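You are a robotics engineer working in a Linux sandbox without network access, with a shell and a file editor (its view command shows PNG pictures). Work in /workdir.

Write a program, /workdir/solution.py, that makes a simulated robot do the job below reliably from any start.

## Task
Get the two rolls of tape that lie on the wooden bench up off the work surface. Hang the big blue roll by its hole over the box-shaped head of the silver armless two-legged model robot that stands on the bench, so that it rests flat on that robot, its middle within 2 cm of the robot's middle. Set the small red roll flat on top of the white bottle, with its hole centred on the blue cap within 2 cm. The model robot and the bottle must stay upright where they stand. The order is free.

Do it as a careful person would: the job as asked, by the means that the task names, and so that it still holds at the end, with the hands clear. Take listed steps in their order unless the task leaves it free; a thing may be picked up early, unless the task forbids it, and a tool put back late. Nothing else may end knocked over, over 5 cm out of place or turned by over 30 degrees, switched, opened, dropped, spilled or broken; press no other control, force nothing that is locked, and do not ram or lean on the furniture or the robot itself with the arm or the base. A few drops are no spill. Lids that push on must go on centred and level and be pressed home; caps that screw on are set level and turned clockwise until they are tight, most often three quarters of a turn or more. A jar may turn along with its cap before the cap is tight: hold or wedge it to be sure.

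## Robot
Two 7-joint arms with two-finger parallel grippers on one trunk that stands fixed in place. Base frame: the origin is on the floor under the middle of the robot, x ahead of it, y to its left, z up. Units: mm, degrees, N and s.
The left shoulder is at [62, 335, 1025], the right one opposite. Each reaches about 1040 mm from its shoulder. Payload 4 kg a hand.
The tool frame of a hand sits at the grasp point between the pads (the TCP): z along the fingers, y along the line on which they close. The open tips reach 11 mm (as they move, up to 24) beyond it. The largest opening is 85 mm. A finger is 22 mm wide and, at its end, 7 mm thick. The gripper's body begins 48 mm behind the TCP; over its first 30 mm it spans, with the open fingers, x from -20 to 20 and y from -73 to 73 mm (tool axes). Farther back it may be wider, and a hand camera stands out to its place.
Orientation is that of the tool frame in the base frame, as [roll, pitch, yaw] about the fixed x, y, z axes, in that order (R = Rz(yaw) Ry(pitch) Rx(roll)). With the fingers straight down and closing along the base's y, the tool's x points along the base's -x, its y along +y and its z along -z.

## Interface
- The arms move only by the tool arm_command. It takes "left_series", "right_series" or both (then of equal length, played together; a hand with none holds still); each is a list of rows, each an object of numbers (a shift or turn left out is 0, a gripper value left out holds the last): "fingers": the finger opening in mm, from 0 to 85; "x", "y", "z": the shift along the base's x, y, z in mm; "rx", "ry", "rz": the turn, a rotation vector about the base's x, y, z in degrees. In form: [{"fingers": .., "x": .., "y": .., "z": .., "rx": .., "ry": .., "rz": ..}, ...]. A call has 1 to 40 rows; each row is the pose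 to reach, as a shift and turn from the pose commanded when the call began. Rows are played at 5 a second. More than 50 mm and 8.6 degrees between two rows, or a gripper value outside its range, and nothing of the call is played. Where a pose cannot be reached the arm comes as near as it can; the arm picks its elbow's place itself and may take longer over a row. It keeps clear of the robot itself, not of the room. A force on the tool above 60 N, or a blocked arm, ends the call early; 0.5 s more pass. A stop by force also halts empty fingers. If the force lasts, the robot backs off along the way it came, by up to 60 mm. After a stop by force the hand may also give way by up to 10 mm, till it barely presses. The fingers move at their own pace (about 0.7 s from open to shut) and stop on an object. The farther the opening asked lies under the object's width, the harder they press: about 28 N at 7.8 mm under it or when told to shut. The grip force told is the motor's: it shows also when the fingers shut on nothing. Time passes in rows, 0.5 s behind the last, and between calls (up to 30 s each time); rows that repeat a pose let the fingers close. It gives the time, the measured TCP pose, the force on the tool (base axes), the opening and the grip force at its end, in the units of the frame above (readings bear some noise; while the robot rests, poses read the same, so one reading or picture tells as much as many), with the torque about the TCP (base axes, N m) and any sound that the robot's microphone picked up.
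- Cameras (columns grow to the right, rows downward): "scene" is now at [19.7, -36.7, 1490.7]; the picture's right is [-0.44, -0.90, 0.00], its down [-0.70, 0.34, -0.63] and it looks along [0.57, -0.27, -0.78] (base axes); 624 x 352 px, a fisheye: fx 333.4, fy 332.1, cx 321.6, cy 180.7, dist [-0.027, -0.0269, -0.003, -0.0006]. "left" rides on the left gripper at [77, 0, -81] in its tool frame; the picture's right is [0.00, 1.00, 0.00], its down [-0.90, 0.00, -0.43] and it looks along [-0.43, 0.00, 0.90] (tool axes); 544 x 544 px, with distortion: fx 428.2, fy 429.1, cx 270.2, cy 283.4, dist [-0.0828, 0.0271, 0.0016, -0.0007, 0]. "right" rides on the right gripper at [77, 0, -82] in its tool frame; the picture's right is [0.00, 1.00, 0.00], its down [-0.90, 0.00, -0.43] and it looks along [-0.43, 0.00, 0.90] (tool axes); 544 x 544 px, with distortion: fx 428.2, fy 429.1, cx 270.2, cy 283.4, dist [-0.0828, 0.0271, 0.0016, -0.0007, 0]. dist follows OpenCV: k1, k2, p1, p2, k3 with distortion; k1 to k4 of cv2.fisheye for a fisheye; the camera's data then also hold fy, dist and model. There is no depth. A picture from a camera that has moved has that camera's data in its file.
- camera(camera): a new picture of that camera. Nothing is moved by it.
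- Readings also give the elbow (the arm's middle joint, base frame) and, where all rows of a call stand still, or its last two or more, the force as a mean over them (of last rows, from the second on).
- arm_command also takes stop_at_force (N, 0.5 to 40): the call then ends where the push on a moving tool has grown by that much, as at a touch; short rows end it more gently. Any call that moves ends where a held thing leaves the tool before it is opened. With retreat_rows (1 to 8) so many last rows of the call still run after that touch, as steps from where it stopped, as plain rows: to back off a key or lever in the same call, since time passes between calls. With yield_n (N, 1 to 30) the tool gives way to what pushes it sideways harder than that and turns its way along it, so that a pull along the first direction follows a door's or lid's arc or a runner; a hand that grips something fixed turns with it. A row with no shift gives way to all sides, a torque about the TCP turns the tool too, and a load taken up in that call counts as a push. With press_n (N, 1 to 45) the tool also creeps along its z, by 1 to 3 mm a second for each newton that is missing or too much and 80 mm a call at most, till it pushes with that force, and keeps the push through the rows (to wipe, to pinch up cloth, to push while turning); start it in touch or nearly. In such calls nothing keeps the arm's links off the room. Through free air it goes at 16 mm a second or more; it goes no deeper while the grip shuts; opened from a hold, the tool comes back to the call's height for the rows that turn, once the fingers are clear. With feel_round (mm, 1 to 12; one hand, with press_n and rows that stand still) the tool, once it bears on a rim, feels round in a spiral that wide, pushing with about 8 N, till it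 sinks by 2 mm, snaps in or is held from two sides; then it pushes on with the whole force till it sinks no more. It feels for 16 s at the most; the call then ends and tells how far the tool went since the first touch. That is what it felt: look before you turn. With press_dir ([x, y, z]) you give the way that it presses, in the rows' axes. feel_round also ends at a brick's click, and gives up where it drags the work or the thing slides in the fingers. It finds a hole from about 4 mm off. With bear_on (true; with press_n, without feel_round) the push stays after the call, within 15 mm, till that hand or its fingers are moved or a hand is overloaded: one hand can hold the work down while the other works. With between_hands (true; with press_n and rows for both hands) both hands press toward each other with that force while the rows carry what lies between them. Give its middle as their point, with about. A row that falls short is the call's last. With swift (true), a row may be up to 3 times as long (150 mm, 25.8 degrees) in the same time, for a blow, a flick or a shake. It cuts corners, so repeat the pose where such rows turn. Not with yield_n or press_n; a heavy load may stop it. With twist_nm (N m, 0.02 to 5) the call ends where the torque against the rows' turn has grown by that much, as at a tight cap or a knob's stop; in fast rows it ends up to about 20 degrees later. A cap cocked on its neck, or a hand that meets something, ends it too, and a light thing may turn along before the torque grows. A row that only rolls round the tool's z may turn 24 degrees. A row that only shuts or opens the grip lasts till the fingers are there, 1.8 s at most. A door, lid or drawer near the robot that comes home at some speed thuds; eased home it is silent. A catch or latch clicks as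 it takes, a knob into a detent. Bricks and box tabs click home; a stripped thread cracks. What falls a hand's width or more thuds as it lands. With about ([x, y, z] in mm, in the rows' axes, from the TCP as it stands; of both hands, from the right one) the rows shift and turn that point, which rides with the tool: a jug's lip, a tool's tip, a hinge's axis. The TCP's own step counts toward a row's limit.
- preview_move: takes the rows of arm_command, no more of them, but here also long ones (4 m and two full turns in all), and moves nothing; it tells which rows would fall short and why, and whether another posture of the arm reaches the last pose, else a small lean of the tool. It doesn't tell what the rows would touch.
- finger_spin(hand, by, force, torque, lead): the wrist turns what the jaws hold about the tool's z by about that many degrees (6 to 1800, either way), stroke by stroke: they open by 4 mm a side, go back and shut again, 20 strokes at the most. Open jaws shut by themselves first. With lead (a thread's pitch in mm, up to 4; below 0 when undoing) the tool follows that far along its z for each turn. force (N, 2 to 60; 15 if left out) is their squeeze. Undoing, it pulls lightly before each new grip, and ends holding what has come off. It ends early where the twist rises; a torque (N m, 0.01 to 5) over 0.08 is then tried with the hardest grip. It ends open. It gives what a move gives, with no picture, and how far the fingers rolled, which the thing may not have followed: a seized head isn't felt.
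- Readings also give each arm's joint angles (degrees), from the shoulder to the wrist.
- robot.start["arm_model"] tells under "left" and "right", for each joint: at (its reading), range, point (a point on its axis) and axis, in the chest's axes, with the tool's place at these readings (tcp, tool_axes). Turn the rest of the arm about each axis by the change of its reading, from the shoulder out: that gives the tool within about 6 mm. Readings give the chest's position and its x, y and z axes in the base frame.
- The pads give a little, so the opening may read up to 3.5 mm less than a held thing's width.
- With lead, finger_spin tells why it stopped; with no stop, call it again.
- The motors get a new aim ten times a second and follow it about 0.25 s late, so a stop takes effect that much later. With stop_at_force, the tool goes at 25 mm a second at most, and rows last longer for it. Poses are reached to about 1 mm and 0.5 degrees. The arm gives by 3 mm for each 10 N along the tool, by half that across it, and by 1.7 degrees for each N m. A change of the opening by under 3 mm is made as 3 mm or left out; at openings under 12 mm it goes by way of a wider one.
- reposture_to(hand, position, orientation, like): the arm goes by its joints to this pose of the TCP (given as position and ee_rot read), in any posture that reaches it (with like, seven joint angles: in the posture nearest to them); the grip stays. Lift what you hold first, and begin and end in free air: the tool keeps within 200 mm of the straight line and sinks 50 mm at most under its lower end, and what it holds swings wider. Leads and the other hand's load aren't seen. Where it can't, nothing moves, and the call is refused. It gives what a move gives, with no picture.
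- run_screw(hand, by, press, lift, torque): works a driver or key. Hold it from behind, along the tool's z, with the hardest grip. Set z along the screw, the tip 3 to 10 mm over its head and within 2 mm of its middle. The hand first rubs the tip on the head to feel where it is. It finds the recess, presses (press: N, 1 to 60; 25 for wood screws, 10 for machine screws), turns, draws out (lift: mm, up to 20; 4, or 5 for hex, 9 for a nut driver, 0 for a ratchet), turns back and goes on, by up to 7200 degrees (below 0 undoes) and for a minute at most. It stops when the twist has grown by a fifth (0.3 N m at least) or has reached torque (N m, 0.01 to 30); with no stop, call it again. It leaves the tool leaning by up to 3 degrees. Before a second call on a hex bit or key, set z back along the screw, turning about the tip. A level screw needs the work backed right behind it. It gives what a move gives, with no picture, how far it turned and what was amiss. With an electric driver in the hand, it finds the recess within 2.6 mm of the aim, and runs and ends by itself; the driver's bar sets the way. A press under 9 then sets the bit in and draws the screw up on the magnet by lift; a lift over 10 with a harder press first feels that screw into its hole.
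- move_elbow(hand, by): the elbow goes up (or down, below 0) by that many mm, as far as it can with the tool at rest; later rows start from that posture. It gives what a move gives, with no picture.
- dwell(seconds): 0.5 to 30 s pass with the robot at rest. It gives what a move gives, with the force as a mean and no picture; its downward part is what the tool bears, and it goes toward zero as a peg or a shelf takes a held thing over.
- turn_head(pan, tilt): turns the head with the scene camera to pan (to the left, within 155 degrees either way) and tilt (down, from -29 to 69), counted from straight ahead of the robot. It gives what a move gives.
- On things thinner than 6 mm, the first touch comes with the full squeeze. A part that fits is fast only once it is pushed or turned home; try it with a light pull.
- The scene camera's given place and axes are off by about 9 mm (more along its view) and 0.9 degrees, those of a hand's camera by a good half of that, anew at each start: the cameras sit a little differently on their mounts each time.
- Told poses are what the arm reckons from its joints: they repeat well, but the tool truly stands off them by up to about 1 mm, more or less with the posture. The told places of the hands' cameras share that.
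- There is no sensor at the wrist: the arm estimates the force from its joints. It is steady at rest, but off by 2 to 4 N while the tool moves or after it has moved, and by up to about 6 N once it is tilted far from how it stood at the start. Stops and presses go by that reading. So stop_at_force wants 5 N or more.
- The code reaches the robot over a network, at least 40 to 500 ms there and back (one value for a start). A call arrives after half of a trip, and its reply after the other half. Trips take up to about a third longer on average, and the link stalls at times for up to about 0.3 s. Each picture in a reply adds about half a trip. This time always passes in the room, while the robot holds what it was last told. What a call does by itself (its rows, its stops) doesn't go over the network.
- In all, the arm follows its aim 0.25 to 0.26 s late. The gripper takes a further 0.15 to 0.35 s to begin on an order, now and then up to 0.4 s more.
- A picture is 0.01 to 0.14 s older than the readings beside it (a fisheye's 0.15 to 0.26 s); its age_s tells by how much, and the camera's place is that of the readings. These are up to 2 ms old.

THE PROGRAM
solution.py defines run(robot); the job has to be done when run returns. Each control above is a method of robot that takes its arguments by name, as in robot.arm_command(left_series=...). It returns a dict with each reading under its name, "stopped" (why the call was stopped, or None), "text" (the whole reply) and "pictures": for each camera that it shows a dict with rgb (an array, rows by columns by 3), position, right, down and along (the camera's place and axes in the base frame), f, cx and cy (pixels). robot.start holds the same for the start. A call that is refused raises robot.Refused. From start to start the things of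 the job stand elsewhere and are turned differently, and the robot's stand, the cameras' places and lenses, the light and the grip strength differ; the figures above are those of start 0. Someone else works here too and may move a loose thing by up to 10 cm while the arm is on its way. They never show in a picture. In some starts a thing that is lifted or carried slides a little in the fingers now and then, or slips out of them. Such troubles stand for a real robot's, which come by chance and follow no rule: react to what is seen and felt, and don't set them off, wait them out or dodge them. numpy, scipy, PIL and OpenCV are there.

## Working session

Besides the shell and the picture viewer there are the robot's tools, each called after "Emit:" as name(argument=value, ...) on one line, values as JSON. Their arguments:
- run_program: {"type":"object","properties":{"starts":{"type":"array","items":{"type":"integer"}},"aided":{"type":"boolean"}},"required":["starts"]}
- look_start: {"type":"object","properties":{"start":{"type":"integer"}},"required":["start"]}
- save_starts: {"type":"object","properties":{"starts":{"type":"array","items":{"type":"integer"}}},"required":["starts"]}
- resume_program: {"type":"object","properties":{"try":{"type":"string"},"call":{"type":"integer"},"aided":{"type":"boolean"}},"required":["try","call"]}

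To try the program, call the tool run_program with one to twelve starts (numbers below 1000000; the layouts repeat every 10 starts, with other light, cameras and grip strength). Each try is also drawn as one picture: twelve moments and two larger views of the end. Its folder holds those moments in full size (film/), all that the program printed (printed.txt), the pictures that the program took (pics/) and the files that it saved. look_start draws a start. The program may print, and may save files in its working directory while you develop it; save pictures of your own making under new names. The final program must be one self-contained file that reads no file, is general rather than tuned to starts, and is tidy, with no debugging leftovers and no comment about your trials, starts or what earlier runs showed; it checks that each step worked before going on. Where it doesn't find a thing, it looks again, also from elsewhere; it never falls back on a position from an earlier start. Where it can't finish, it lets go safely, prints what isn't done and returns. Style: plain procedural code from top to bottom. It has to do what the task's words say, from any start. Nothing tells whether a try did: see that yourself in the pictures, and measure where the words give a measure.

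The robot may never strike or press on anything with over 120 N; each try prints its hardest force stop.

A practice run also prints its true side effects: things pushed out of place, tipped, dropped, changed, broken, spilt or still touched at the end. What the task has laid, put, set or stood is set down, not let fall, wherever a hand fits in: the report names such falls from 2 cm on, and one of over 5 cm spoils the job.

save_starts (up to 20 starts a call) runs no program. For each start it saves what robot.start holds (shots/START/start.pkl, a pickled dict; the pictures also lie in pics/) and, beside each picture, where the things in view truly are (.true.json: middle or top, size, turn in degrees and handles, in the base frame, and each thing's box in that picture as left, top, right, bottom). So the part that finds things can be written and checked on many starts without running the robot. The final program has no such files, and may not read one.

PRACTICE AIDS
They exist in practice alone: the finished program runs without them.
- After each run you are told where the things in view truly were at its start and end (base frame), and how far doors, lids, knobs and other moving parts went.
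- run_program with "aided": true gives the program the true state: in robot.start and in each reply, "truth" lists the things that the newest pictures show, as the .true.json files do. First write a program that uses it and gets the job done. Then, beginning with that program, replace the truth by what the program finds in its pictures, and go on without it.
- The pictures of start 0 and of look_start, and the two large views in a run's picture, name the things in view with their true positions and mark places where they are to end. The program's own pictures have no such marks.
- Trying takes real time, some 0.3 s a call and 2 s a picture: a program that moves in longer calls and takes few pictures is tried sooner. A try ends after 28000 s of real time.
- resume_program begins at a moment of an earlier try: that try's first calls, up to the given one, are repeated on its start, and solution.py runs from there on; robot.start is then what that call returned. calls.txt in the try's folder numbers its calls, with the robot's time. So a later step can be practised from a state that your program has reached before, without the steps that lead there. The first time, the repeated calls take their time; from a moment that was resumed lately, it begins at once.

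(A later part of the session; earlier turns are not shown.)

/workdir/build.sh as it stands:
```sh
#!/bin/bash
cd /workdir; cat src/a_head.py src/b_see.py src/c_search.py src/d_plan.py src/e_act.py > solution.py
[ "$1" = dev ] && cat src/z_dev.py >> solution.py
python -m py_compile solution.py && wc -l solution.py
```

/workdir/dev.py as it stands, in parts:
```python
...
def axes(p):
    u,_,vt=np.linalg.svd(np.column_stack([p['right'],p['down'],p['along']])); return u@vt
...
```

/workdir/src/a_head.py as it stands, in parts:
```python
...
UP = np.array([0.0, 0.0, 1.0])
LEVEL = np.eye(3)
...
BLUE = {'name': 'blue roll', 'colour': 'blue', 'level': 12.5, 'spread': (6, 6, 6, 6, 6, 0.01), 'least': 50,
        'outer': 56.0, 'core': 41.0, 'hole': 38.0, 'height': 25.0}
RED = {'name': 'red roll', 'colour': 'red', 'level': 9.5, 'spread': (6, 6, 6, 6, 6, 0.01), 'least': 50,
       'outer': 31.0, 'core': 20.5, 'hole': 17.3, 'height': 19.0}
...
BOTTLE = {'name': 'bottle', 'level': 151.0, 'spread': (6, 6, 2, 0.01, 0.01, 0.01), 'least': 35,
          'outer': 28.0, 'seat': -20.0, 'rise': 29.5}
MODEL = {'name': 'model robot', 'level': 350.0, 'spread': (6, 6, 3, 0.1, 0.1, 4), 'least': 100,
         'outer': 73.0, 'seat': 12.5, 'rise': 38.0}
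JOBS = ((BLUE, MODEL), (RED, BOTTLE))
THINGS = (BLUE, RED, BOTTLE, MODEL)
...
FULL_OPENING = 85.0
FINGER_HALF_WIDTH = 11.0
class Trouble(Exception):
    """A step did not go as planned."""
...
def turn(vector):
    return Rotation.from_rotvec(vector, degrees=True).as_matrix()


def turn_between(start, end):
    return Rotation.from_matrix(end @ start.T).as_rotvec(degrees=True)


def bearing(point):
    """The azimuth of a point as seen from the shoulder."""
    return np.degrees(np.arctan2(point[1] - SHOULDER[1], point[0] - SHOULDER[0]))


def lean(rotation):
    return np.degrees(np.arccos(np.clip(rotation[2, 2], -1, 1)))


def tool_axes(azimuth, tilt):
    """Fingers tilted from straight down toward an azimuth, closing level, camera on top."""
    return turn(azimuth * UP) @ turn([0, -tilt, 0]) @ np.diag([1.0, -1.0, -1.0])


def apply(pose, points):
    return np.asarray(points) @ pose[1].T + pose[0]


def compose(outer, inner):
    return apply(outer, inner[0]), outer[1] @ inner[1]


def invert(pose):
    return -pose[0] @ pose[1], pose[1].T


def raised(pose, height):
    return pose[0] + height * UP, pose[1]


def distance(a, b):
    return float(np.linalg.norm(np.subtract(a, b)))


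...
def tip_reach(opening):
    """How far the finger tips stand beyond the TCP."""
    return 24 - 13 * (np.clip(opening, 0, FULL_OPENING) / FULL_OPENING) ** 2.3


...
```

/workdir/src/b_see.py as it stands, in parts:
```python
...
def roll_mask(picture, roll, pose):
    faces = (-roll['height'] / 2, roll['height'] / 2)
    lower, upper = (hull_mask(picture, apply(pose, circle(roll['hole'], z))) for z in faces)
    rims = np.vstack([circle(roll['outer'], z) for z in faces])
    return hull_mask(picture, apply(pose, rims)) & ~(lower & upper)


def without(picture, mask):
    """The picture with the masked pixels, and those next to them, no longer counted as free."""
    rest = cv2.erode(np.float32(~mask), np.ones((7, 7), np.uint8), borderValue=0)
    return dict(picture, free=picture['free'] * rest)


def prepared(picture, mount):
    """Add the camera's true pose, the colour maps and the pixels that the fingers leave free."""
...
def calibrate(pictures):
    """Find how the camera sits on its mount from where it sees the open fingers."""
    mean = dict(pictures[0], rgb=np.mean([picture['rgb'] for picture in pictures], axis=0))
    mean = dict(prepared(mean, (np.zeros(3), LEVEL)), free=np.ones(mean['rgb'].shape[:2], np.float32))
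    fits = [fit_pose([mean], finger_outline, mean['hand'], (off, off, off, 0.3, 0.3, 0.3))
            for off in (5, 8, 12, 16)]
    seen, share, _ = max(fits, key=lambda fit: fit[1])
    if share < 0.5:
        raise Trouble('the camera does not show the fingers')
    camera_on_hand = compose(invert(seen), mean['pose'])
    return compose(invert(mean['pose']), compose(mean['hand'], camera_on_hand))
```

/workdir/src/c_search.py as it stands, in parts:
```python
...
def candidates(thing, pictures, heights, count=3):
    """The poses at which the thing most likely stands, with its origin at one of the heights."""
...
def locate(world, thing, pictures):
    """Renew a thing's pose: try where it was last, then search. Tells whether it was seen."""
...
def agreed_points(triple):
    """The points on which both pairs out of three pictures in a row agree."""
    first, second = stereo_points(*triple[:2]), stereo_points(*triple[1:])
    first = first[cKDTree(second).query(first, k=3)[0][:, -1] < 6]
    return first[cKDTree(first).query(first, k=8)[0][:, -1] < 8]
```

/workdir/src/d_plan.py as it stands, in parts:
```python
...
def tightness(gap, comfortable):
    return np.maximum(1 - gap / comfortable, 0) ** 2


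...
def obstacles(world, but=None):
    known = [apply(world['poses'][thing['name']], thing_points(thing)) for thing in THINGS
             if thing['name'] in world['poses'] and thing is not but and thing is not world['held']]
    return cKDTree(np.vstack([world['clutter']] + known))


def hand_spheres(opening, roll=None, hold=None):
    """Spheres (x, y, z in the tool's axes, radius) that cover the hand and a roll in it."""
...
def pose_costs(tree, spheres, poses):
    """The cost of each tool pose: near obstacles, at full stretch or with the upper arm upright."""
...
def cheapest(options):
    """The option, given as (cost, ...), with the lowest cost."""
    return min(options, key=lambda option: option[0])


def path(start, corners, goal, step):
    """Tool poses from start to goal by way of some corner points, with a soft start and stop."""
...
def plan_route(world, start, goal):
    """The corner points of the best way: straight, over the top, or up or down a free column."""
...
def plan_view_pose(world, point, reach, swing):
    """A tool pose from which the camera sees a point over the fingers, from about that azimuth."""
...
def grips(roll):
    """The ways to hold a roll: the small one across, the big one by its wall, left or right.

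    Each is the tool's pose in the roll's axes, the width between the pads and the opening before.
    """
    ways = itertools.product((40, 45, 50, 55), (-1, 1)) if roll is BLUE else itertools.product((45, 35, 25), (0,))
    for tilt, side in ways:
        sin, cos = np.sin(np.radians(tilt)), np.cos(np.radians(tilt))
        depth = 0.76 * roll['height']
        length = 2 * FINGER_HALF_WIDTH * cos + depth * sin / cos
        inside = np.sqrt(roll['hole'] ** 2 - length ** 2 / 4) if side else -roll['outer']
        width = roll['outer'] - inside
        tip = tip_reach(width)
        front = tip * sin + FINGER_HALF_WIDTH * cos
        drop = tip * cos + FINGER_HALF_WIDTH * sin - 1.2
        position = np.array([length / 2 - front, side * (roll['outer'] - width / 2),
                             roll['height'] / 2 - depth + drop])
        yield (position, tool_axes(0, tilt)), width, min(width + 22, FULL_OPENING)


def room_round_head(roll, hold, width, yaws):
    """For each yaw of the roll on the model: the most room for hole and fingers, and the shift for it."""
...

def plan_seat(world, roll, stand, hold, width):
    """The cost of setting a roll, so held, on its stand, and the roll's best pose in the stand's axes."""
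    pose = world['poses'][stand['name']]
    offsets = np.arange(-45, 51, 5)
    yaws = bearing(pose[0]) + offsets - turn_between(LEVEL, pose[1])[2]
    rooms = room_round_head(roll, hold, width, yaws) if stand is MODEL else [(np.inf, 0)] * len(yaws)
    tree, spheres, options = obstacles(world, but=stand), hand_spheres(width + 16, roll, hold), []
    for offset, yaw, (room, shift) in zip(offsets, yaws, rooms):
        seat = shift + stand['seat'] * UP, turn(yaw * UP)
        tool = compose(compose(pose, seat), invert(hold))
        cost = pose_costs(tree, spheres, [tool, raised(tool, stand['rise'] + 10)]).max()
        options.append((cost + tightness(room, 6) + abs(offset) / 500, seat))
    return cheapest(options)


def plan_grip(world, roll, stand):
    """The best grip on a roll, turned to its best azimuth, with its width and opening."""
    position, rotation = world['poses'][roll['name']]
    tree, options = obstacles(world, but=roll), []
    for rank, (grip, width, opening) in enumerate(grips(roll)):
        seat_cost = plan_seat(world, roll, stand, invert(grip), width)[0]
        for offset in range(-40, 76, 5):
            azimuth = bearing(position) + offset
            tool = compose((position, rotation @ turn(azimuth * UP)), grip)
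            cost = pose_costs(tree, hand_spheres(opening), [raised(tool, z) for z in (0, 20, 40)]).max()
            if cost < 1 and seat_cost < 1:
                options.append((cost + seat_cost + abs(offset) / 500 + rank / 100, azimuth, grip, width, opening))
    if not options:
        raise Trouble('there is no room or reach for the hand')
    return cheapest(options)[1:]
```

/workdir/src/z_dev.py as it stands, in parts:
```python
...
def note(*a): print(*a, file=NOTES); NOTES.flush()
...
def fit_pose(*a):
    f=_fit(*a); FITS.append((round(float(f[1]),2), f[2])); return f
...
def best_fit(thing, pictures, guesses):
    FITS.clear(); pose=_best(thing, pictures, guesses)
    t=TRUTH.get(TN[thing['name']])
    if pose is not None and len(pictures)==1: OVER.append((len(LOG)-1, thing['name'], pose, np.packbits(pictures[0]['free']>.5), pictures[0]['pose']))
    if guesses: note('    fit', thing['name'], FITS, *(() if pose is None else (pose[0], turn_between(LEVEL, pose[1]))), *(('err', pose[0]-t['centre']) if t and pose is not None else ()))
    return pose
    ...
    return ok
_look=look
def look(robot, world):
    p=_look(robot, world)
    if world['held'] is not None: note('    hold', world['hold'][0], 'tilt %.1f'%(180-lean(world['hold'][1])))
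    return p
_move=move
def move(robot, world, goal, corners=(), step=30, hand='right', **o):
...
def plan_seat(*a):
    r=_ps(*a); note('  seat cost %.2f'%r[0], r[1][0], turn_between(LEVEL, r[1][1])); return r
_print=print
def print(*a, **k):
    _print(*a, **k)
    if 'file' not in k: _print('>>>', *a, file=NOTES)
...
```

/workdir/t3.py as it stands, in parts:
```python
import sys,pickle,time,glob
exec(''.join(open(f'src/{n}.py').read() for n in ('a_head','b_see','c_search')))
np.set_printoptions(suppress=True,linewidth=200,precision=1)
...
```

```bash
cd /workdir && sed -i 's/^HEAD_PROFILE = .*/HEAD_PROFILE = np.array([[-18, 6], [19.3, 11], [22.3, 28.5], [12, 36.8], [-17.9, 33.6]])/' src/a_head.py && cat > t9.py <<'EOF'
S=''.join(open(f'src/{n}.py').read() for n in ('a_head','b_see','c_search','d_plan'))
for d in (19,20.5,22):
  exec(S.replace("0.76 * roll['height']",str(d)).replace('(40, 45, 50, 55)','(35,40, 45, 50, 55)'))
  for (g,w,o) in list(grips(BLUE))[::2]:
    yaws=np.arange(0,360,15)
    r=np.array([x[0] for x in room_round_head(BLUE,invert(g),w,yaws)]);r2=np.array([x[0] for x in room_round_head(BLUE,invert(g),w-6,yaws)])
    print(d,round(180-lean(g[1])),'%.1f'%w,np.round(r[:13],1).tolist(),'closed',r2[[0,3,6]].round(1))
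EOF
python t9.py
```

```text
19 35 21.4 [3.4, 3.3, 1.8, -1.2, -1.1, 0.3, 3.3, 2.6, -0.9, -1.2, 0.4, 1.8, 3.4] closed [4.6 0.7 4.3]
19 40 21.7 [3.1, 2.8, 1.8, -1.3, -1.5, 0.2, 3.0, 1.9, -1.2, -1.2, 0.1, 1.8, 3.0] closed [4.3 0.8 4. ]
19 45 22.2 [2.8, 2.5, 1.8, -1.8, -1.9, -0.0, 2.5, 1.7, -1.3, -1.7, -0.2, 1.4, 3.0] closed [3.2 0.5 2.9]
19 50 22.7 [2.3, 2.0, 0.9, -2.2, -2.1, -0.7, 2.0, 1.0, -2.1, -2.2, -1.0, 1.0, 1.8] closed [3.1 0.1 2.9]
19 55 23.6 [1.4, 1.6, -0.1, -2.5, -3.0, -1.4, 0.7, -0.1, -3.0, -2.7, -1.4, 0.3, 1.0] closed [ 1.7 -0.1  1.1]
20.5 35 21.6 [3.1, 2.0, 1.8, -1.4, -1.1, -0.1, 2.6, 1.8, -1.2, -1.1, 0.5, 1.8, 2.8] closed [3.8 0.9 3.8]
20.5 40 22.0 [2.4, 2.3, 1.8, -1.5, -1.4, -0.4, 2.0, 1.4, -1.5, -1.7, 0.1, 1.6, 2.3] closed [2.5 0.5 2.5]
20.5 45 22.5 [2.0, 1.8, 0.5, -1.9, -2.2, -0.8, 1.8, 1.2, -2.0, -2.2, -0.9, 1.0, 1.8] closed [2.9 0.3 2.1]
20.5 50 23.3 [1.6, 1.6, 0.0, -2.0, -2.7, -1.3, 1.1, 0.3, -2.8, -3.0, -1.8, 0.2, 1.0] closed [ 2.  -0.1  2. ]
20.5 55 24.3 [0.3, 0.6, -1.2, -3.0, -3.5, -2.2, 0.0, -1.0, -3.8, -4.0, -3.0, -0.7, 0.8] closed [ 1.3 -1.2  1.1]
22 35 21.9 [2.0, 1.9, 1.2, -1.3, -1.2, -0.2, 2.0, 1.5, -1.7, -1.6, 0.1, 1.0, 1.8] closed [2.  0.7 2. ]
22 40 22.4 [1.6, 1.6, 0.0, -1.7, -1.7, -0.7, 1.4, 0.9, -2.4, -2.1, -0.9, 0.9, 1.1] closed [2.2 0.3 2.1]
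22 45 23.0 [1.1, 1.1, -0.0, -2.0, -2.5, -1.2, 0.4, 0.2, -3.2, -2.8, -1.6, 0.2, 1.0] closed [ 2.  -0.1  2. ]
22 50 23.8 [0.3, 1.6, -0.5, -2.8, -3.4, -1.8, -0.2, -0.5, -3.1, -3.6, -2.2, -0.5, 0.1] closed [ 1.  -1.   1.1]
22 55 25.0 [-0.6, -0.5, -2.1, -4.1, -4.1, -2.6, -1.7, -3.3, -4.5, -4.8, -3.2, -1.1, -1.2] closed [ 0.9 -1.7  0.4]
```

```bash
cd /workdir && cp -r src src_v1 && python - <<'EOF'
import re
def sub(path, old, new):
    s=open(path).read(); assert s.count(old)==1, (path, old[:60], s.count(old)); open(path,'w').write(s.replace(old,new))
D='src/d_plan.py'; E='src/e_act.py'
sub(D,"depth = 0.76 * roll['height']","depth = 0.8 * roll['height']")
s=open(D).read()
a=s.index('def plan_seat'); 
s=s[:a]+'''def plan_seat(world, roll, stand, hold, width):
    """The cost of setting a roll, so held, on its stand, and the roll's best pose in the stand's axes.

    Where the arm cannot reach otherwise, the roll comes down on its rear rim with a slight slope.
    """
    pose = world['poses'][stand['name']]
    offsets = np.arange(-45, 51, 5)
    yaws = bearing(pose[0]) + offsets - turn_between(LEVEL, pose[1])[2]
    rooms = room_round_head(roll, hold, width, yaws) if stand is MODEL else [(np.inf, 0)] * len(yaws)
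    tree, spheres = obstacles(world, but=stand), hand_spheres(width + 16, roll, hold)
    options = [(np.inf, None)]
    for (offset, yaw, (room, shift)), slope in itertools.product(zip(offsets, yaws, rooms), (0, 4, 8, 12)):
        height = stand['seat'] + roll['core'] * np.sin(np.radians(slope))
        seat = shift + height * UP, turn(yaw * UP) @ turn([0, -slope, 0])
        tool = compose(compose(pose, seat), invert(hold))
        cost = pose_costs(tree, spheres, [tool, raised(tool, stand['rise'] + 12)]).max()
        if cost < 1 and room > 0:
            options.append((cost + tightness(room, 6) + slope / 20 + abs(offset) / 500, seat))
    return cheapest(options)


def plan_grip(world, roll, stand):
    """The best grip on a roll: its azimuth, the tool's pose in the roll's axes, width and opening."""
    position, rotation = world['poses'][roll['name']]
    tree, options = obstacles(world, but=roll), []
    for rank, (grip, width, opening) in enumerate(grips(roll)):
        seat_cost, seat = plan_seat(world, roll, stand, invert(grip), width)
        for offset in range(-40, 76, 5):
            azimuth = bearing(position) + offset
            tool = compose((position, rotation @ turn(azimuth * UP)), grip)
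            cost = pose_costs(tree, hand_spheres(opening), [raised(tool, z) for z in (0, 20, 40)]).max()
            if cost < 1 and seat is not None:
                cost += seat_cost + abs(offset) / 500 + rank / 100
                options.append((cost, azimuth, grip, width, opening))
    if not options:
        raise Trouble('there is no room or reach for the hand')
    return cheapest(options)[1:]


'''
open(D,'w').write(s)
EOF
cat > t10.py <<'EOF'
S=''.join(open(f'src/{n}.py').read() for n in ('a_head','b_see','c_search','d_plan'));exec(S)
for x,y in ((750,0),(800,-30),(865,-30),(880,0),(900,-50),(900,50),(850,-200),(900,-200)):
  row=[]
  for yaw in range(0,180,15):
    w={'poses':{MODEL['name']:(np.array([x,y,1070.]),turn(yaw*UP))},'clutter':np.zeros((1,3)),'held':None}
    r=[(plan_seat(w,BLUE,MODEL,invert(g),wd),g) for g,wd,o in grips(BLUE)]
    (c,seat),g=min(r,key=lambda t:t[0][0])
    row.append('%.1f/%d/%d'%(c,round(180-lean(g[1])),round(lean(seat[1]))) if seat else '--')
  print(x,y,*row)
EOF
time python t10.py
```

```text
750 0 0.3/40/0 0.3/40/0 0.3/40/0 0.3/40/0 0.4/40/0 0.4/40/0 0.4/45/0 0.4/45/0 0.4/40/0 0.4/40/0 0.4/40/0 0.4/40/0
800 -30 0.4/40/0 0.4/50/0 0.4/50/0 0.4/40/0 0.4/40/0 0.4/40/0 0.4/40/0 0.4/40/0 0.4/45/0 0.5/40/0 0.4/45/0 0.3/45/0
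865 -30 0.5/50/0 0.5/50/0 0.5/50/0 0.5/50/0 0.6/50/0 0.6/50/0 0.5/50/0 0.5/50/0 0.6/50/0 0.6/50/0 0.7/50/0 0.6/50/0
880 0 0.6/55/0 0.7/50/4 0.6/50/4 0.6/55/0 0.6/55/0 0.8/50/4 0.7/50/4 0.7/55/0 0.8/50/4 0.8/50/0 0.9/50/4 0.7/55/0
900 -50 0.6/55/0 0.8/55/0 0.7/55/0 0.6/55/0 0.7/55/0 0.8/50/4 0.7/50/4 0.7/50/4 0.8/50/4 0.8/50/4 0.8/55/0 0.7/50/4
900 50 0.9/55/4 1.0/55/8 1.1/50/12 0.9/55/4 1.0/55/4 1.2/55/4 1.1/50/8 1.0/55/4 1.2/55/8 1.2/50/8 1.3/50/12 1.0/55/4
850 -200 0.3/40/0 0.3/40/0 0.3/40/0 0.4/40/0 0.4/40/0 0.4/40/0 0.4/40/0 0.4/40/0 0.5/40/0 0.5/45/0 0.4/40/0 0.3/40/0
900 -200 0.5/50/0 0.5/50/0 0.5/45/0 0.6/50/0 0.6/50/0 0.5/50/0 0.5/50/0 0.6/50/0 0.6/45/0 0.7/50/0 0.5/50/0 0.4/45/0
real	2m22.546s
user	2m16.124s
sys	0m6.578s
```

```bash
cd /workdir && cat > src/e_act.py <<'EOF'
# ---------------------------------------------------------------- moving and looking

READY = np.array([590.0, -130.0, 1220.0]), tool_axes(20, 38)
READY_JOINTS = [21.0, 10.0, 0.0, 78.0, 0.0, 54.0, 0.0]

# Places from which to survey the bench, as (position, azimuth, tilt): a first set and a spare one.
SURVEYS = ([((440, -110, 1220), 55, 72), ((450, -130, 1220), 18, 62), ((460, -150, 1220), -12, 62)],
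           [((540, -40, 1240), 45, 50), ((560, -130, 1240), 15, 45), ((560, -230, 1240), -15, 50)])


def hand_pose(world, hand='right'):
    reading = world['reading']
    rotation = Rotation.from_euler('xyz', reading[hand + '_ee_rot'], degrees=True).as_matrix()
    return np.array(reading[hand + '_position']), rotation


def check_grip(world):
    """Notice when the roll is no longer between the fingers."""
    roll, reading = world['held'], world['reading']
    gone = 'left the tool' in (reading['stopped'] or '')
    if roll is not None and (gone or reading['right_opening'] < world['width'] - 8):
        position = apply(hand_pose(world), world['hold'][0])
        world['poses'][roll['name']] = np.r_[position[:2], world['bench'] + roll['level']], LEVEL
        world['held'] = None
        raise Trouble('it slipped out of the fingers')


def move(robot, world, goal, corners=(), step=30, hand='right', **options):
    """Move the tool to a pose. Gives how far from it the tool has ended."""
    start = hand_pose(world, hand)
    rows = [np.r_[position - start[0], turn_between(start[1], rotation)].tolist()
            for position, rotation in path(start, corners, goal, step)]
    series = [dict(zip(('x', 'y', 'z', 'rx', 'ry', 'rz'), row)) for row in rows]
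    world['reading'] = robot.arm_command(**{hand + '_series': series}, **options)
    check_grip(world)
    position, rotation = hand_pose(world, hand)
    return max(distance(position, goal[0]), np.linalg.norm(turn_between(rotation, goal[1])))


def feel_down(robot, world, goal):
    """Move slowly and stop at a touch. Gives how far from the goal the tool has ended."""
    return move(robot, world, goal, step=4, stop_at_force=6)


def lift(robot, world, height):
    move(robot, world, raised(hand_pose(world), height), step=10)


def travel(robot, world, goal):
    for _ in range(2):
        if move(robot, world, goal, plan_route(world, hand_pose(world), goal)) < 3:
            return
        if world['reading']['stopped']:
            raise Trouble('the arm was stopped: ' + world['reading']['stopped'])
    raise Trouble('the arm fell short')


def reposture(robot, world, goal, joints):
    """Go to a pose in free air by the joints, into the posture nearest to the given one."""
    orientation = Rotation.from_matrix(goal[1]).as_euler('xyz', degrees=True)
    world['reading'] = robot.reposture_to(hand='right', position=goal[0].tolist(),
                                          orientation=orientation.tolist(), like=joints)


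def set_fingers(robot, world, opening):
    world['reading'] = robot.arm_command(right_series=[{'fingers': float(min(opening, FULL_OPENING))}] * 2)
    return world['reading']['right_opening']


def snapshot(robot, world):
    picture = robot.camera(camera='right')['pictures']['right']
    return dict(picture, hand=hand_pose(world), opening=world['reading']['right_opening'])


def measure_hold(world, picture):
    """The held roll's pose in the tool's axes, or None. It may have slid and turned between the pads."""
    roll, (position, rotation) = world['held'], world['hold']
    pads = np.array([0, position[1] / 10, tip_reach(world['width']) - 8])
    for slides in ([(0, 0)], itertools.product((0, 8), (-20, -10, 0, 10, 20))):
        guesses = []
        for shift, pitch in slides:
            slide = pads + shift * UP - turn([0, pitch, 0]) @ pads, turn([0, pitch, 0])
            guesses.append(compose(picture['hand'], compose(slide, (position, rotation))))
        pose = best_fit(roll, [picture], guesses)
        if pose is not None:
            return compose(invert(picture['hand']), pose)
    return None


def is_firm(roll, hold, width):
    """Whether the pads still reach well down the roll, and it does not droop to one side."""
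    corner = apply(invert(hold), [-FINGER_HALF_WIDTH, 0, tip_reach(width)])
    return roll['height'] / 2 - corner[2] > 6 and abs(hold[1][1, 2]) < np.sin(np.radians(12))


def look(robot, world):
    """Take a picture. A held roll is checked in it and is then masked."""
    picture, roll = prepared(snapshot(robot, world), world['mount']), world['held']
    if roll is None:
        return picture
    hold = measure_hold(world, picture)
    world['hold'] = hold or world['hold']
    if hold is None or not is_firm(roll, hold, world['width']):
        raise Trouble('it has slid too far in the fingers')
    return without(picture, roll_mask(picture, roll, compose(picture['hand'], hold)))


def find(robot, world, thing):
    """Look for a thing where it was last, then from other sides, then all over the bench."""
    views = []
    if thing['name'] in world['poses']:
        last = world['poses'][thing['name']][0]
        views = [(last, 270, 0), (last, 380, 40), (last, 380, -25)]
    for x, y in itertools.product((640, 820), (-80, 140, -300)):
        views.append((np.array([x, y, world['bench'] + thing['level']]), 420 - thing['level'] / 3, 0))
    for point, reach, swing in views:
        pose = plan_view_pose(world, point, reach, swing)
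        if pose is not None:
            travel(robot, world, pose)
            if locate(world, thing, [look(robot, world)]):
                return
    world['poses'].pop(thing['name'], None)
    raise Trouble(f'the {thing["name"]} is not to be found')


def make_ready(robot, world):
    """Put the left hand out of the way, and turn the right hand's camera to the bench."""
    move(robot, world, (np.array([200.0, 300.0, 1250.0]), hand_pose(world, 'left')[1]), hand='left')
    set_fingers(robot, world, FULL_OPENING)
    move(robot, world, (np.array([400.0, -150.0, 1220.0]), tool_axes(80, 10)))


def survey(robot, world, places):
    """Take a row of three pictures at each place, and learn the scene. Tells whether that worked."""
    shots = []
    for middle, azimuth, tilt in places:
        rotation = tool_axes(azimuth, tilt)
        for aside in (-50, 0, 60):
            move(robot, world, (middle + aside * rotation[:, 1], rotation))
            shots.append(snapshot(robot, world))
    reposture(robot, world, READY, READY_JOINTS)
    world['mount'] = calibrate(shots)
    if world['mount'] is None:
        return False
    triples = [[prepared(shot, world['mount']) for shot in shots[k:k + 3][::-1]] for k in (3, 0, 6)]
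    for roll, triple in itertools.product((BLUE, RED), triples):
        pose = best_fit(roll, triple, candidates(roll, triple, np.arange(560, 920, 25)))
        if pose is not None:
            world['bench'] = pose[0][2] - roll['level']
            break
    else:
        return False
    points = np.vstack([agreed_points(triple) for triple in triples])
    world['clutter'] = points[points[:, 2] > world['bench'] + 15]
    for thing in THINGS:
        any(locate(world, thing, triple) for triple in triples)
    return True


# ---------------------------------------------------------------- the job

def has_stayed(world, thing, picture, within):
    """Whether a picture from close above shows the thing near its known pose, which is then renewed."""
    last = world['poses'][thing['name']]
    spread = (5, 5, 0.01, 0.01, 0.01, 2) if thing is MODEL or thing is BOTTLE else thing['spread']
    pose, share, matched = fit_pose([picture], partial(thing_outline, thing), last, spread)
    if share < 0.45 or matched < 25:
        return False
    world['poses'][thing['name']] = pose
    return distance(pose[0], last[0]) < within


def pick_up(robot, world, roll, stand):
    azimuth, grip, width, opening = plan_grip(world, roll, stand)

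    def grip_pose():
        position, rotation = world['poses'][roll['name']]
        rotation = rotation if lean(rotation) > 4 else LEVEL
        return compose((position, rotation @ turn(azimuth * UP)), grip)

    set_fingers(robot, world, opening)
    travel(robot, world, raised(grip_pose(), 38))
    if not has_stayed(world, roll, look(robot, world), 10):
        raise Trouble('it is not where it was')
    position, rotation = world['poses'][roll['name']]
    if lean(rotation) < 4 and abs(position[2] - roll['level'] - world['bench']) < 10:
        world['bench'] = position[2] - roll['level']
    goal = grip_pose()
    move(robot, world, raised(goal, 32))
    try:
        if feel_down(robot, world, goal) > 4:
            raise Trouble('the fingers met something on the way down')
        if not has_stayed(world, roll, look(robot, world), 4):
            raise Trouble('it is not between the fingers')
        if abs(set_fingers(robot, world, width - 10) - width + 1) > 5:
            set_fingers(robot, world, opening)
            raise Trouble('the fingers did not close on it')
        world.update(held=roll, hold=invert(grip), width=width, taken_at=goal)
    finally:
        lift(robot, world, 38)
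    look(robot, world)


def let_go(robot, world):
    """Open the fingers just enough to free the roll."""
    roll, world['held'] = world['held'], None
    position, rotation = compose(hand_pose(world), world['hold'])
    world['poses'][roll['name']] = position, LEVEL
    set_fingers(robot, world, world['width'] + (7 if roll is BLUE else 16))


def put_back(robot, world):
    """Lay the held roll down where it was taken from or, failing that, right below the hand."""
    try:
        travel(robot, world, raised(world['taken_at'], 55))
    finally:
        if world['held'] is not None:
            now = hand_pose(world)
            feel_down(robot, world, raised(now, world['taken_at'][0][2] - now[0][2]))
            let_go(robot, world)
            lift(robot, world, 38)


def lower_onto(robot, world, stand, seat):
    """Lower the held roll in steps that are checked by sight and touch, and let go if it sits."""
    def tool_pose(height):
        return raised(compose(compose(world['poses'][stand['name']], seat), invert(world['hold'])), height)

    above = stand['rise'] + 12
    travel(robot, world, tool_pose(above))
    try:
        for height, within in ((stand['rise'] + 4, 10), (stand['rise'] - 10, 3), (8, None), (0.5, None)):
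            picture = look(robot, world)
            if within and not has_stayed(world, stand, picture, within):
                return False
            if feel_down(robot, world, tool_pose(height)) > 3.5:
                return False
        let_go(robot, world)
        return True
    finally:
        lift(robot, world, tool_pose(above)[0][2] - hand_pose(world)[0][2])


def set_on(robot, world, roll, stand):
    for _ in range(3):
        find(robot, world, stand)
        seat = plan_seat(world, roll, stand, world['hold'], world['width'])[1]
        if seat is None:
            raise Trouble('it needs another grip')
        if lower_onto(robot, world, stand, seat):
            return
    raise Trouble(f'it does not go down on the {stand["name"]}')


def is_seated(world, roll, stand):
    """Whether the roll, as last seen, lies flat and centred on its stand."""
    if stand['name'] not in world['poses']:
        return False
    position, rotation = world['poses'][roll['name']]
    offset = position - world['poses'][stand['name']][0]
    return np.hypot(*offset[:2]) < 17 and abs(offset[2] - stand['seat']) < 8 and lean(rotation) < 7


def do_job(robot, world, roll, stand):
    """Bring a roll onto its stand, starting over after each trouble. Tells whether it is there."""
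    for _ in range(10):
        try:
            find(robot, world, roll)
            if is_seated(world, roll, stand):
                return True
            if stand['name'] not in world['poses']:
                find(robot, world, stand)
            try:
                pick_up(robot, world, roll, stand)
                set_on(robot, world, roll, stand)
            finally:
                if world['held'] is not None:
                    put_back(robot, world)
        except (Trouble, robot.Refused) as trouble:
            print(f'{roll["name"]}: {trouble}')
    return False


def run(robot):
    world = {'reading': robot.start, 'poses': {}, 'held': None, 'hold': None}
    done = {}
    try:
        make_ready(robot, world)
        if not any(survey(robot, world, places) for places in SURVEYS):
            raise Trouble('no roll is in sight')
        # The second round checks that both rolls still sit, and makes up for what the first one missed.
        for roll, stand in JOBS + JOBS:
            done[roll['name']] = do_job(robot, world, roll, stand)
        travel(robot, world, READY)
    except (Trouble, robot.Refused) as trouble:
        print(f'Stopped: {trouble}')
    for roll, stand in JOBS:
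        state = 'Done: the {} is' if done.get(roll['name']) else 'Not done: the {} is not'
        print(state.format(roll['name']), 'on the', stand['name'])
EOF
python - <<'EOF'
def sub(path, old, new):
    s=open(path).read(); assert s.count(old)==1, (path, old[:60], s.count(old)); open(path,'w').write(s.replace(old,new))
sub('/workdir/src/b_see.py',"""        raise Trouble('the camera does not show the fingers')""","""        return None""")
sub('/workdir/src/b_see.py','''"""Find how the camera sits on its mount from where it sees the open fingers."""''','''"""How the camera sits on its mount, going by where it sees the open fingers, or None."""''')
sub('/workdir/src/z_dev.py',"note('  seat cost %.2f'%r[0], r[1][0], turn_between(LEVEL, r[1][1])); return r","(r[1] is None or traceback.extract_stack()[-2].name!='set_on') or note('  seat cost %.2f'%r[0], r[1][0], turn_between(LEVEL, r[1][1]), 'slope %.0f'%lean(r[1][1])); return r")
sub('/workdir/src/z_dev.py',"""_look=look
def look(robot, world):
    p=_look(robot, world)
    if world['held'] is not None: note('    hold', world['hold'][0], 'tilt %.1f'%(180-lean(world['hold'][1])))
    return p
""","""_mh=measure_hold
def measure_hold(world, picture):
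    h=_mh(world, picture)
    if h is not None: note('    hold', h[0], 'tilt %.1f'%np.degrees(np.arctan2(h[1][0,2],-h[1][2,2])), 'droop %.1f'%np.degrees(np.arcsin(h[1][1,2])), 'depth %.1f'%(world['held']['height']/2-apply(invert(h), [-FINGER_HALF_WIDTH, 0, tip_reach(world['width'])])[2]))
    else: note('    hold None')
    return h
""")
EOF
./build.sh dev
```

```text
990 solution.py
```

Emit:
run_program(starts=[29,28,26,31,39,38], aided=true)

```text
start 29: the program ran to its end; ended at 137 s after 79 calls; force stops 0; side effects: none; picture: runs/011_start29/film.png
truly, at the start (base frame, mm): masking tape middle [630.0, -133.0, 732.0], turned -37.0 degrees; linkage robot middle [813.0, -78.0, 897.0], turned -180.0 degrees; insulating tape middle [598.0, 19.0, 729.0], turned 123.0 degrees; alcohol bottle middle [670.0, 120.0, 794.0], turned -90.0 degrees; stilt robot head middle [426.0, 294.0, 1104.0], turned to -0.0 degrees (shut -60.0, open 60.0); stilt robot left arm middle [324.0, 318.0, 1051.0], turned to -0.0 degrees (shut 0.0, open 100.0); stilt robot right arm middle [530.0, 275.0, 1051.0], turned to -0.0 degrees (shut 0.0, open 100.0); stilt robot middle [426.0, 290.0, 934.0], turned -90.0 degrees
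truly, at the end (base frame, mm): masking tape middle [813.0, -68.0, 1082.0], turned -42.0 degrees; linkage robot middle [813.0, -78.0, 897.0], turned -180.0 degrees; insulating tape middle [670.0, 120.0, 851.0], turned 127.0 degrees; alcohol bottle middle [670.0, 120.0, 794.0], turned -90.0 degrees; stilt robot left arm middle [324.0, 318.0, 1051.0], turned to -0.0 degrees (shut 0.0, open 100.0); linkage robot head middle [814.0, -75.0, 1091.0], turned to -0.0 degrees (shut -60.0, open 60.0); stilt robot head middle [426.0, 294.0, 1104.0], turned to -0.0 degrees (shut -60.0, open 60.0); black robot left arm middle [691.0, -383.0, 1095.0], turned to -0.0 degrees (shut 0.0, open 100.0); black robot head middle [795.0, -367.0, 1147.0], turned to -0.0 degrees (shut -60.0, open 60.0); stilt robot middle [426.0, 290.0, 934.0], turned -90.0 degrees; stilt robot right arm middle [530.0, 275.0, 1051.0], turned to -0.0 degrees (shut 0.0, open 100.0); black robot right arm middle [898.0, -346.0, 1095.0], turned to -0.0 degrees (shut 0.0, open 100.0); black robot middle [777.0, -369.0, 930.0], turned -90.0 degrees; lid middle [670.0, 120.0, 863.0], turned -90.0 degrees
truly, parts that move: stilt robot head turns from -60 (shut) to 60 (open) degrees: -0 at the start, -0 to -0 on the way, -0 at the end; stilt robot left arm turns from 0 (shut) to 100 (open) degrees: -0 at the start, -0 to -0 on the way, -0 at the end; stilt robot right arm turns from 0 (shut) to 100 (open) degrees: -0 at the start, -0 to -0 on the way, -0 at the end; linkage robot head turns from -60 (shut) to 60 (open) degrees: 0 at the start, 0 to 0 on the way, -0 at the end; black robot left arm turns from 0 (shut) to 100 (open) degrees: -0 at the start, -0 to -0 on the way, -0 at the end; black robot head turns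 from -60 (shut) to 60 (open) degrees: -0 at the start, -0 to -0 on the way, -0 at the end; black robot right arm turns from 0 (shut) to 100 (open) degrees: -0 at the start, -0 to -0 on the way, -0 at the end; d string tuning peg turns from -180 (shut) to 180 (open) degrees: -0 at the start, -0 to -0 on the way, -0 at the end
Done: the blue roll is on the model robot
Done: the red roll is on the bottle
pics 31 jmax [ 54  55  70 139  79 101 151]

start 28: the program ran to its end; ended at 141 s after 79 calls; force stops 0; side effects: none; picture: runs/011_start28/film.png
truly, at the start (base frame, mm): masking tape middle [700.0, -170.0, 732.0], turned -90.0 degrees; linkage robot middle [797.0, -31.0, 897.0], turned -88.0 degrees; insulating tape middle [638.0, -12.0, 729.0], turned -51.0 degrees; alcohol bottle middle [720.0, 120.0, 794.0], turned -90.0 degrees; stilt robot head middle [476.0, 294.0, 1104.0], turned to -0.0 degrees (shut -60.0, open 60.0); stilt robot left arm middle [374.0, 318.0, 1051.0], turned to -0.0 degrees (shut 0.0, open 100.0); stilt robot middle [476.0, 290.0, 934.0], turned -90.0 degrees; stilt robot right arm middle [580.0, 275.0, 1051.0], turned to -0.0 degrees (shut 0.0, open 100.0)
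truly, at the end (base frame, mm): masking tape middle [798.0, -39.0, 1082.0], turned -88.0 degrees; linkage robot middle [797.0, -31.0, 897.0], turned -88.0 degrees; insulating tape middle [720.0, 120.0, 851.0], turned -49.0 degrees; alcohol bottle middle [720.0, 120.0, 794.0], turned -90.0 degrees; linkage robot head middle [794.0, -31.0, 1091.0], turned to 0.0 degrees (shut -60.0, open 60.0); stilt robot left arm middle [374.0, 318.0, 1051.0], turned to -0.0 degrees (shut 0.0, open 100.0); stilt robot head middle [476.0, 294.0, 1104.0], turned to -0.0 degrees (shut -60.0, open 60.0); black robot left arm middle [741.0, -383.0, 1095.0], turned to -0.0 degrees (shut 0.0, open 100.0); black robot head middle [845.0, -367.0, 1147.0], turned to -0.0 degrees (shut -60.0, open 60.0); stilt robot middle [476.0, 290.0, 934.0], turned -90.0 degrees; stilt robot right arm middle [580.0, 275.0, 1051.0], turned to -0.0 degrees (shut 0.0, open 100.0); black robot middle [827.0, -369.0, 930.0], turned -90.0 degrees
truly, parts that move: stilt robot head turns from -60 (shut) to 60 (open) degrees: -0 at the start, -0 to -0 on the way, -0 at the end; stilt robot left arm turns from 0 (shut) to 100 (open) degrees: -0 at the start, -0 to -0 on the way, -0 at the end; stilt robot right arm turns from 0 (shut) to 100 (open) degrees: -0 at the start, -0 to -0 on the way, -0 at the end; linkage robot head turns from -60 (shut) to 60 (open) degrees: 0 at the start, 0 to 0 on the way, 0 at the end; black robot left arm turns from 0 (shut) to 100 (open) degrees: -0 at the start, -0 to -0 on the way, -0 at the end; black robot head turns from -60 (shut) to 60 (open) degrees: -0 at the start, -0 to -0 on the way, -0 at the end; black robot right arm turns from 0 (shut) to 100 (open) degrees: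 -0 at the start, -0 to -0 on the way, -0 at the end; d string tuning peg turns from -180 (shut) to 180 (open) degrees: -0 at the start, -0 to -0 on the way, -0 at the end
Done: the blue roll is on the model robot
Done: the red roll is on the bottle
pics 31 jmax [ 54  56  70 128  79 101 148]

start 26: the program ran to its end; ended at 175 s after 84 calls; force stops 0; side effects: none; picture: runs/011_start26/film.png
truly, at the start (base frame, mm): masking tape middle [650.0, -120.0, 732.0], turned -90.0 degrees; linkage robot middle [810.0, -23.0, 897.0], turned -7.0 degrees; insulating tape middle [684.0, 56.0, 729.0], turned 137.0 degrees; alcohol bottle middle [585.0, 52.0, 794.0], turned -42.0 degrees; stilt robot head middle [426.0, 344.0, 1104.0], turned to -0.0 degrees (shut -60.0, open 60.0); stilt robot left arm middle [324.0, 368.0, 1051.0], turned to -0.0 degrees (shut 0.0, open 100.0); stilt robot middle [426.0, 340.0, 934.0], turned -90.0 degrees; black robot left arm middle [691.0, -333.0, 1095.0], turned to -0.0 degrees (shut 0.0, open 100.0); lid middle [585.0, 52.0, 863.0], turned -42.0 degrees
truly, at the end (base frame, mm): masking tape middle [810.0, -33.0, 1082.0], turned -103.0 degrees; linkage robot middle [810.0, -23.0, 897.0], turned -7.0 degrees; insulating tape middle [586.0, 52.0, 850.0], turned 79.0 degrees; alcohol bottle middle [587.0, 53.0, 794.0], turned -41.0 degrees; stilt robot left arm middle [324.0, 368.0, 1051.0], turned to -0.0 degrees (shut 0.0, open 100.0); black robot left arm middle [691.0, -333.0, 1095.0], turned to -0.0 degrees (shut 0.0, open 100.0); stilt robot head middle [426.0, 344.0, 1104.0], turned to -0.0 degrees (shut -60.0, open 60.0); linkage robot head middle [809.0, -26.0, 1091.0], turned to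 0.0 degrees (shut -60.0, open 60.0); black robot head middle [795.0, -317.0, 1147.0], turned to -0.0 degrees (shut -60.0, open 60.0); stilt robot middle [426.0, 340.0, 934.0], turned -90.0 degrees; black robot right arm middle [898.0, -296.0, 1095.0], turned to -0.0 degrees (shut 0.0, open 100.0); black robot middle [777.0, -319.0, 930.0], turned -90.0 degrees; lid middle [587.0, 53.0, 863.0], turned -41.0 degrees
truly, parts that move: stilt robot head turns from -60 (shut) to 60 (open) degrees: -0 at the start, -0 to -0 on the way, -0 at the end; stilt robot left arm turns from 0 (shut) to 100 (open) degrees: -0 at the start, -0 to -0 on the way, -0 at the end; black robot left arm turns from 0 (shut) to 100 (open) degrees: -0 at the start, -0 to -0 on the way, -0 at the end; linkage robot head turns from -60 (shut) to 60 (open) degrees: 0 at the start, 0 to 0 on the way, 0 at the end; stilt robot right arm turns from 0 (shut) to 100 (open) degrees: -0 at the start, -0 to -0 on the way, -0 at the end; black robot head turns from -60 (shut) to 60 (open) degrees: -0 at the start, -0 to -0 on the way, -0 at the end; black robot right arm turns from 0 (shut) to 100 (open) degrees: -0 at the start, -0 to -0 on the way, -0 at the end; d string tuning peg turns from -180 (shut) to 180 (open) degrees: -0 at the start, -0 to -0 on the way, -0 at the end
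blue roll: it is not where it was
Done: the blue roll is on the model robot
Done: the red roll is on the bottle
pics 33 jmax [ 55  86  71 135  78 102 144]

start 31: the program ran to its end; ended at 153 s after 84 calls; force stops 0; side effects: none; picture: runs/011_start31/film.png
truly, at the start (base frame, mm): masking tape middle [638.0, -80.0, 732.0], turned 167.0 degrees; linkage robot middle [777.0, 3.0, 897.0], turned 175.0 degrees; insulating tape middle [594.0, 62.0, 729.0], turned 38.0 degrees; alcohol bottle middle [670.0, 170.0, 794.0], turned -90.0 degrees; stilt robot head middle [426.0, 344.0, 1104.0], turned to -0.0 degrees (shut -60.0, open 60.0); stilt robot left arm middle [324.0, 368.0, 1051.0], turned to -0.0 degrees (shut 0.0, open 100.0); stilt robot middle [426.0, 340.0, 934.0], turned -90.0 degrees; black robot left arm middle [691.0, -333.0, 1095.0], turned to -0.0 degrees (shut 0.0, open 100.0); linkage robot head middle [778.0, 6.0, 1091.0], turned to 0.0 degrees (shut -60.0, open 60.0)
truly, at the end (base frame, mm): masking tape middle [781.0, -2.0, 1082.0], turned 174.0 degrees; linkage robot middle [777.0, 3.0, 897.0], turned 175.0 degrees; insulating tape middle [670.0, 170.0, 851.0], turned 45.0 degrees; alcohol bottle middle [670.0, 170.0, 794.0], turned -90.0 degrees; stilt robot left arm middle [324.0, 368.0, 1051.0], turned to -0.0 degrees (shut 0.0, open 100.0); black robot left arm middle [691.0, -333.0, 1095.0], turned to -0.0 degrees (shut 0.0, open 100.0); linkage robot head middle [778.0, 6.0, 1091.0], turned to 0.0 degrees (shut -60.0, open 60.0); stilt robot head middle [426.0, 344.0, 1104.0], turned to -0.0 degrees (shut -60.0, open 60.0); black robot head middle [795.0, -317.0, 1147.0], turned to -0.0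 degrees (shut -60.0, open 60.0); stilt robot middle [426.0, 340.0, 934.0], turned -90.0 degrees; black robot right arm middle [898.0, -296.0, 1095.0], turned to -0.0 degrees (shut 0.0, open 100.0); black robot middle [777.0, -319.0, 930.0], turned -90.0 degrees
truly, parts that move: stilt robot head turns from -60 (shut) to 60 (open) degrees: -0 at the start, -0 to -0 on the way, -0 at the end; stilt robot left arm turns from 0 (shut) to 100 (open) degrees: -0 at the start, -0 to -0 on the way, -0 at the end; black robot left arm turns from 0 (shut) to 100 (open) degrees: -0 at the start, -0 to -0 on the way, -0 at the end; linkage robot head turns from -60 (shut) to 60 (open) degrees: 0 at the start, 0 to 0 on the way, 0 at the end; stilt robot right arm turns from 0 (shut) to 100 (open) degrees: -0 at the start, -0 to -0 on the way, -0 at the end; black robot head turns from -60 (shut) to 60 (open) degrees: -0 at the start, -0 to -0 on the way, -0 at the end; black robot right arm turns from 0 (shut) to 100 (open) degrees: -0 at the start, -0 to -0 on the way, -0 at the end; d string tuning peg turns from -180 (shut) to 180 (open) degrees: -0 at the start, -0 to -0 on the way, -0 at the end
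blue roll: it is not where it was
Done: the blue roll is on the model robot
Done: the red roll is on the bottle
pics 33 jmax [ 54  54  70 134  78 106 142]

start 39: the program ran to its end; ended at 203 s after 109 calls; force stops 0; side effects: none; picture: runs/011_start39/film.png
truly, at the start (base frame, mm): masking tape middle [630.0, -133.0, 732.0], turned -37.0 degrees; linkage robot middle [813.0, -78.0, 897.0], turned -180.0 degrees; insulating tape middle [598.0, 19.0, 729.0], turned 123.0 degrees; alcohol bottle middle [670.0, 120.0, 794.0], turned -90.0 degrees; stilt robot head middle [426.0, 294.0, 1104.0], turned to -0.0 degrees (shut -60.0, open 60.0); stilt robot left arm middle [324.0, 318.0, 1051.0], turned to -0.0 degrees (shut 0.0, open 100.0); stilt robot middle [426.0, 290.0, 934.0], turned -90.0 degrees; black robot left arm middle [691.0, -383.0, 1095.0], turned to -0.0 degrees (shut 0.0, open 100.0)
truly, at the end (base frame, mm): masking tape middle [811.0, -69.0, 1082.0], turned -37.0 degrees; linkage robot middle [813.0, -78.0, 897.0], turned -180.0 degrees; insulating tape middle [670.0, 120.0, 850.0], turned 120.0 degrees; alcohol bottle middle [670.0, 120.0, 794.0], turned -90.0 degrees; stilt robot left arm middle [324.0, 318.0, 1051.0], turned to -0.0 degrees (shut 0.0, open 100.0); linkage robot head middle [814.0, -75.0, 1091.0], turned to 0.0 degrees (shut -60.0, open 60.0); stilt robot head middle [426.0, 294.0, 1104.0], turned to -0.0 degrees (shut -60.0, open 60.0); black robot left arm middle [691.0, -383.0, 1095.0], turned to -0.0 degrees (shut 0.0, open 100.0); black robot head middle [795.0, -367.0, 1147.0], turned to -0.0 degrees (shut -60.0, open 60.0); stilt robot middle [426.0, 290.0, 934.0], turned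 -90.0 degrees; black robot right arm middle [898.0, -346.0, 1095.0], turned to -0.0 degrees (shut 0.0, open 100.0); black robot middle [777.0, -369.0, 930.0], turned -90.0 degrees; lid middle [670.0, 120.0, 863.0], turned -90.0 degrees
truly, parts that move: stilt robot head turns from -60 (shut) to 60 (open) degrees: -0 at the start, -0 to -0 on the way, -0 at the end; stilt robot left arm turns from 0 (shut) to 100 (open) degrees: -0 at the start, -0 to -0 on the way, -0 at the end; black robot left arm turns from 0 (shut) to 100 (open) degrees: -0 at the start, -0 to -0 on the way, -0 at the end; linkage robot head turns from -60 (shut) to 60 (open) degrees: 0 at the start, 0 to 0 on the way, 0 at the end; stilt robot right arm turns from 0 (shut) to 100 (open) degrees: -0 at the start, -0 to -0 on the way, -0 at the end; black robot head turns from -60 (shut) to 60 (open) degrees: -0 at the start, -0 to -0 on the way, -0 at the end; black robot right arm turns from 0 (shut) to 100 (open) degrees: -0 at the start, -0 to -0 on the way, -0 at the end; d string tuning peg turns from -180 (shut) to 180 (open) degrees: -0 at the start, -0 to -0 on the way, -0 at the end
blue roll: it slipped out of the fingers
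blue roll: it is not where it was
red roll: it has slid too far in the fingers
Done: the blue roll is on the model robot
Done: the red roll is on the bottle
pics 40 jmax [ 55  54  68 140  79 106 152]

start 38: the program ran to its end; ended at 135 s after 79 calls; force stops 0; side effects: none; picture: runs/011_start38/film.png
truly, at the start (base frame, mm): masking tape middle [700.0, -170.0, 732.0], turned -90.0 degrees; linkage robot middle [797.0, -31.0, 897.0], turned -88.0 degrees; insulating tape middle [638.0, -12.0, 729.0], turned -51.0 degrees; alcohol bottle middle [720.0, 120.0, 794.0], turned -90.0 degrees; stilt robot head middle [476.0, 294.0, 1104.0], turned to -0.0 degrees (shut -60.0, open 60.0); stilt robot left arm middle [374.0, 318.0, 1051.0], turned to -0.0 degrees (shut 0.0, open 100.0); stilt robot middle [476.0, 290.0, 934.0], turned -90.0 degrees
truly, at the end (base frame, mm): masking tape middle [796.0, -37.0, 1082.0], turned -80.0 degrees; linkage robot middle [797.0, -31.0, 897.0], turned -88.0 degrees; insulating tape middle [720.0, 119.0, 851.0], turned -50.0 degrees; alcohol bottle middle [720.0, 120.0, 794.0], turned -90.0 degrees; linkage robot head middle [794.0, -31.0, 1091.0], turned to 0.0 degrees (shut -60.0, open 60.0); stilt robot left arm middle [374.0, 318.0, 1051.0], turned to -0.0 degrees (shut 0.0, open 100.0); stilt robot head middle [476.0, 294.0, 1104.0], turned to -0.0 degrees (shut -60.0, open 60.0); black robot left arm middle [741.0, -383.0, 1095.0], turned to -0.0 degrees (shut 0.0, open 100.0); black robot head middle [845.0, -367.0, 1147.0], turned to -0.0 degrees (shut -60.0, open 60.0); stilt robot middle [476.0, 290.0, 934.0], turned -90.0 degrees; stilt robot right arm middle [580.0, 275.0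, 1051.0], turned to -0.0 degrees (shut 0.0, open 100.0)
truly, parts that move: stilt robot head turns from -60 (shut) to 60 (open) degrees: -0 at the start, -0 to -0 on the way, -0 at the end; stilt robot left arm turns from 0 (shut) to 100 (open) degrees: -0 at the start, -0 to -0 on the way, -0 at the end; black robot left arm turns from 0 (shut) to 100 (open) degrees: -0 at the start, -0 to -0 on the way, -0 at the end; linkage robot head turns from -60 (shut) to 60 (open) degrees: 0 at the start, 0 to 0 on the way, 0 at the end; stilt robot right arm turns from 0 (shut) to 100 (open) degrees: -0 at the start, -0 to -0 on the way, -0 at the end; black robot head turns from -60 (shut) to 60 (open) degrees: -0 at the start, -0 to -0 on the way, -0 at the end; black robot right arm turns from 0 (shut) to 100 (open) degrees: -0 at the start, -0 to -0 on the way, -0 at the end; d string tuning peg turns from -180 (shut) to 180 (open) degrees: -0 at the start, -0 to -0 on the way, -0 at the end
Done: the blue roll is on the model robot
Done: the red roll is on the bottle
pics 31 jmax [ 54  56  70 129  79 101 151]
```

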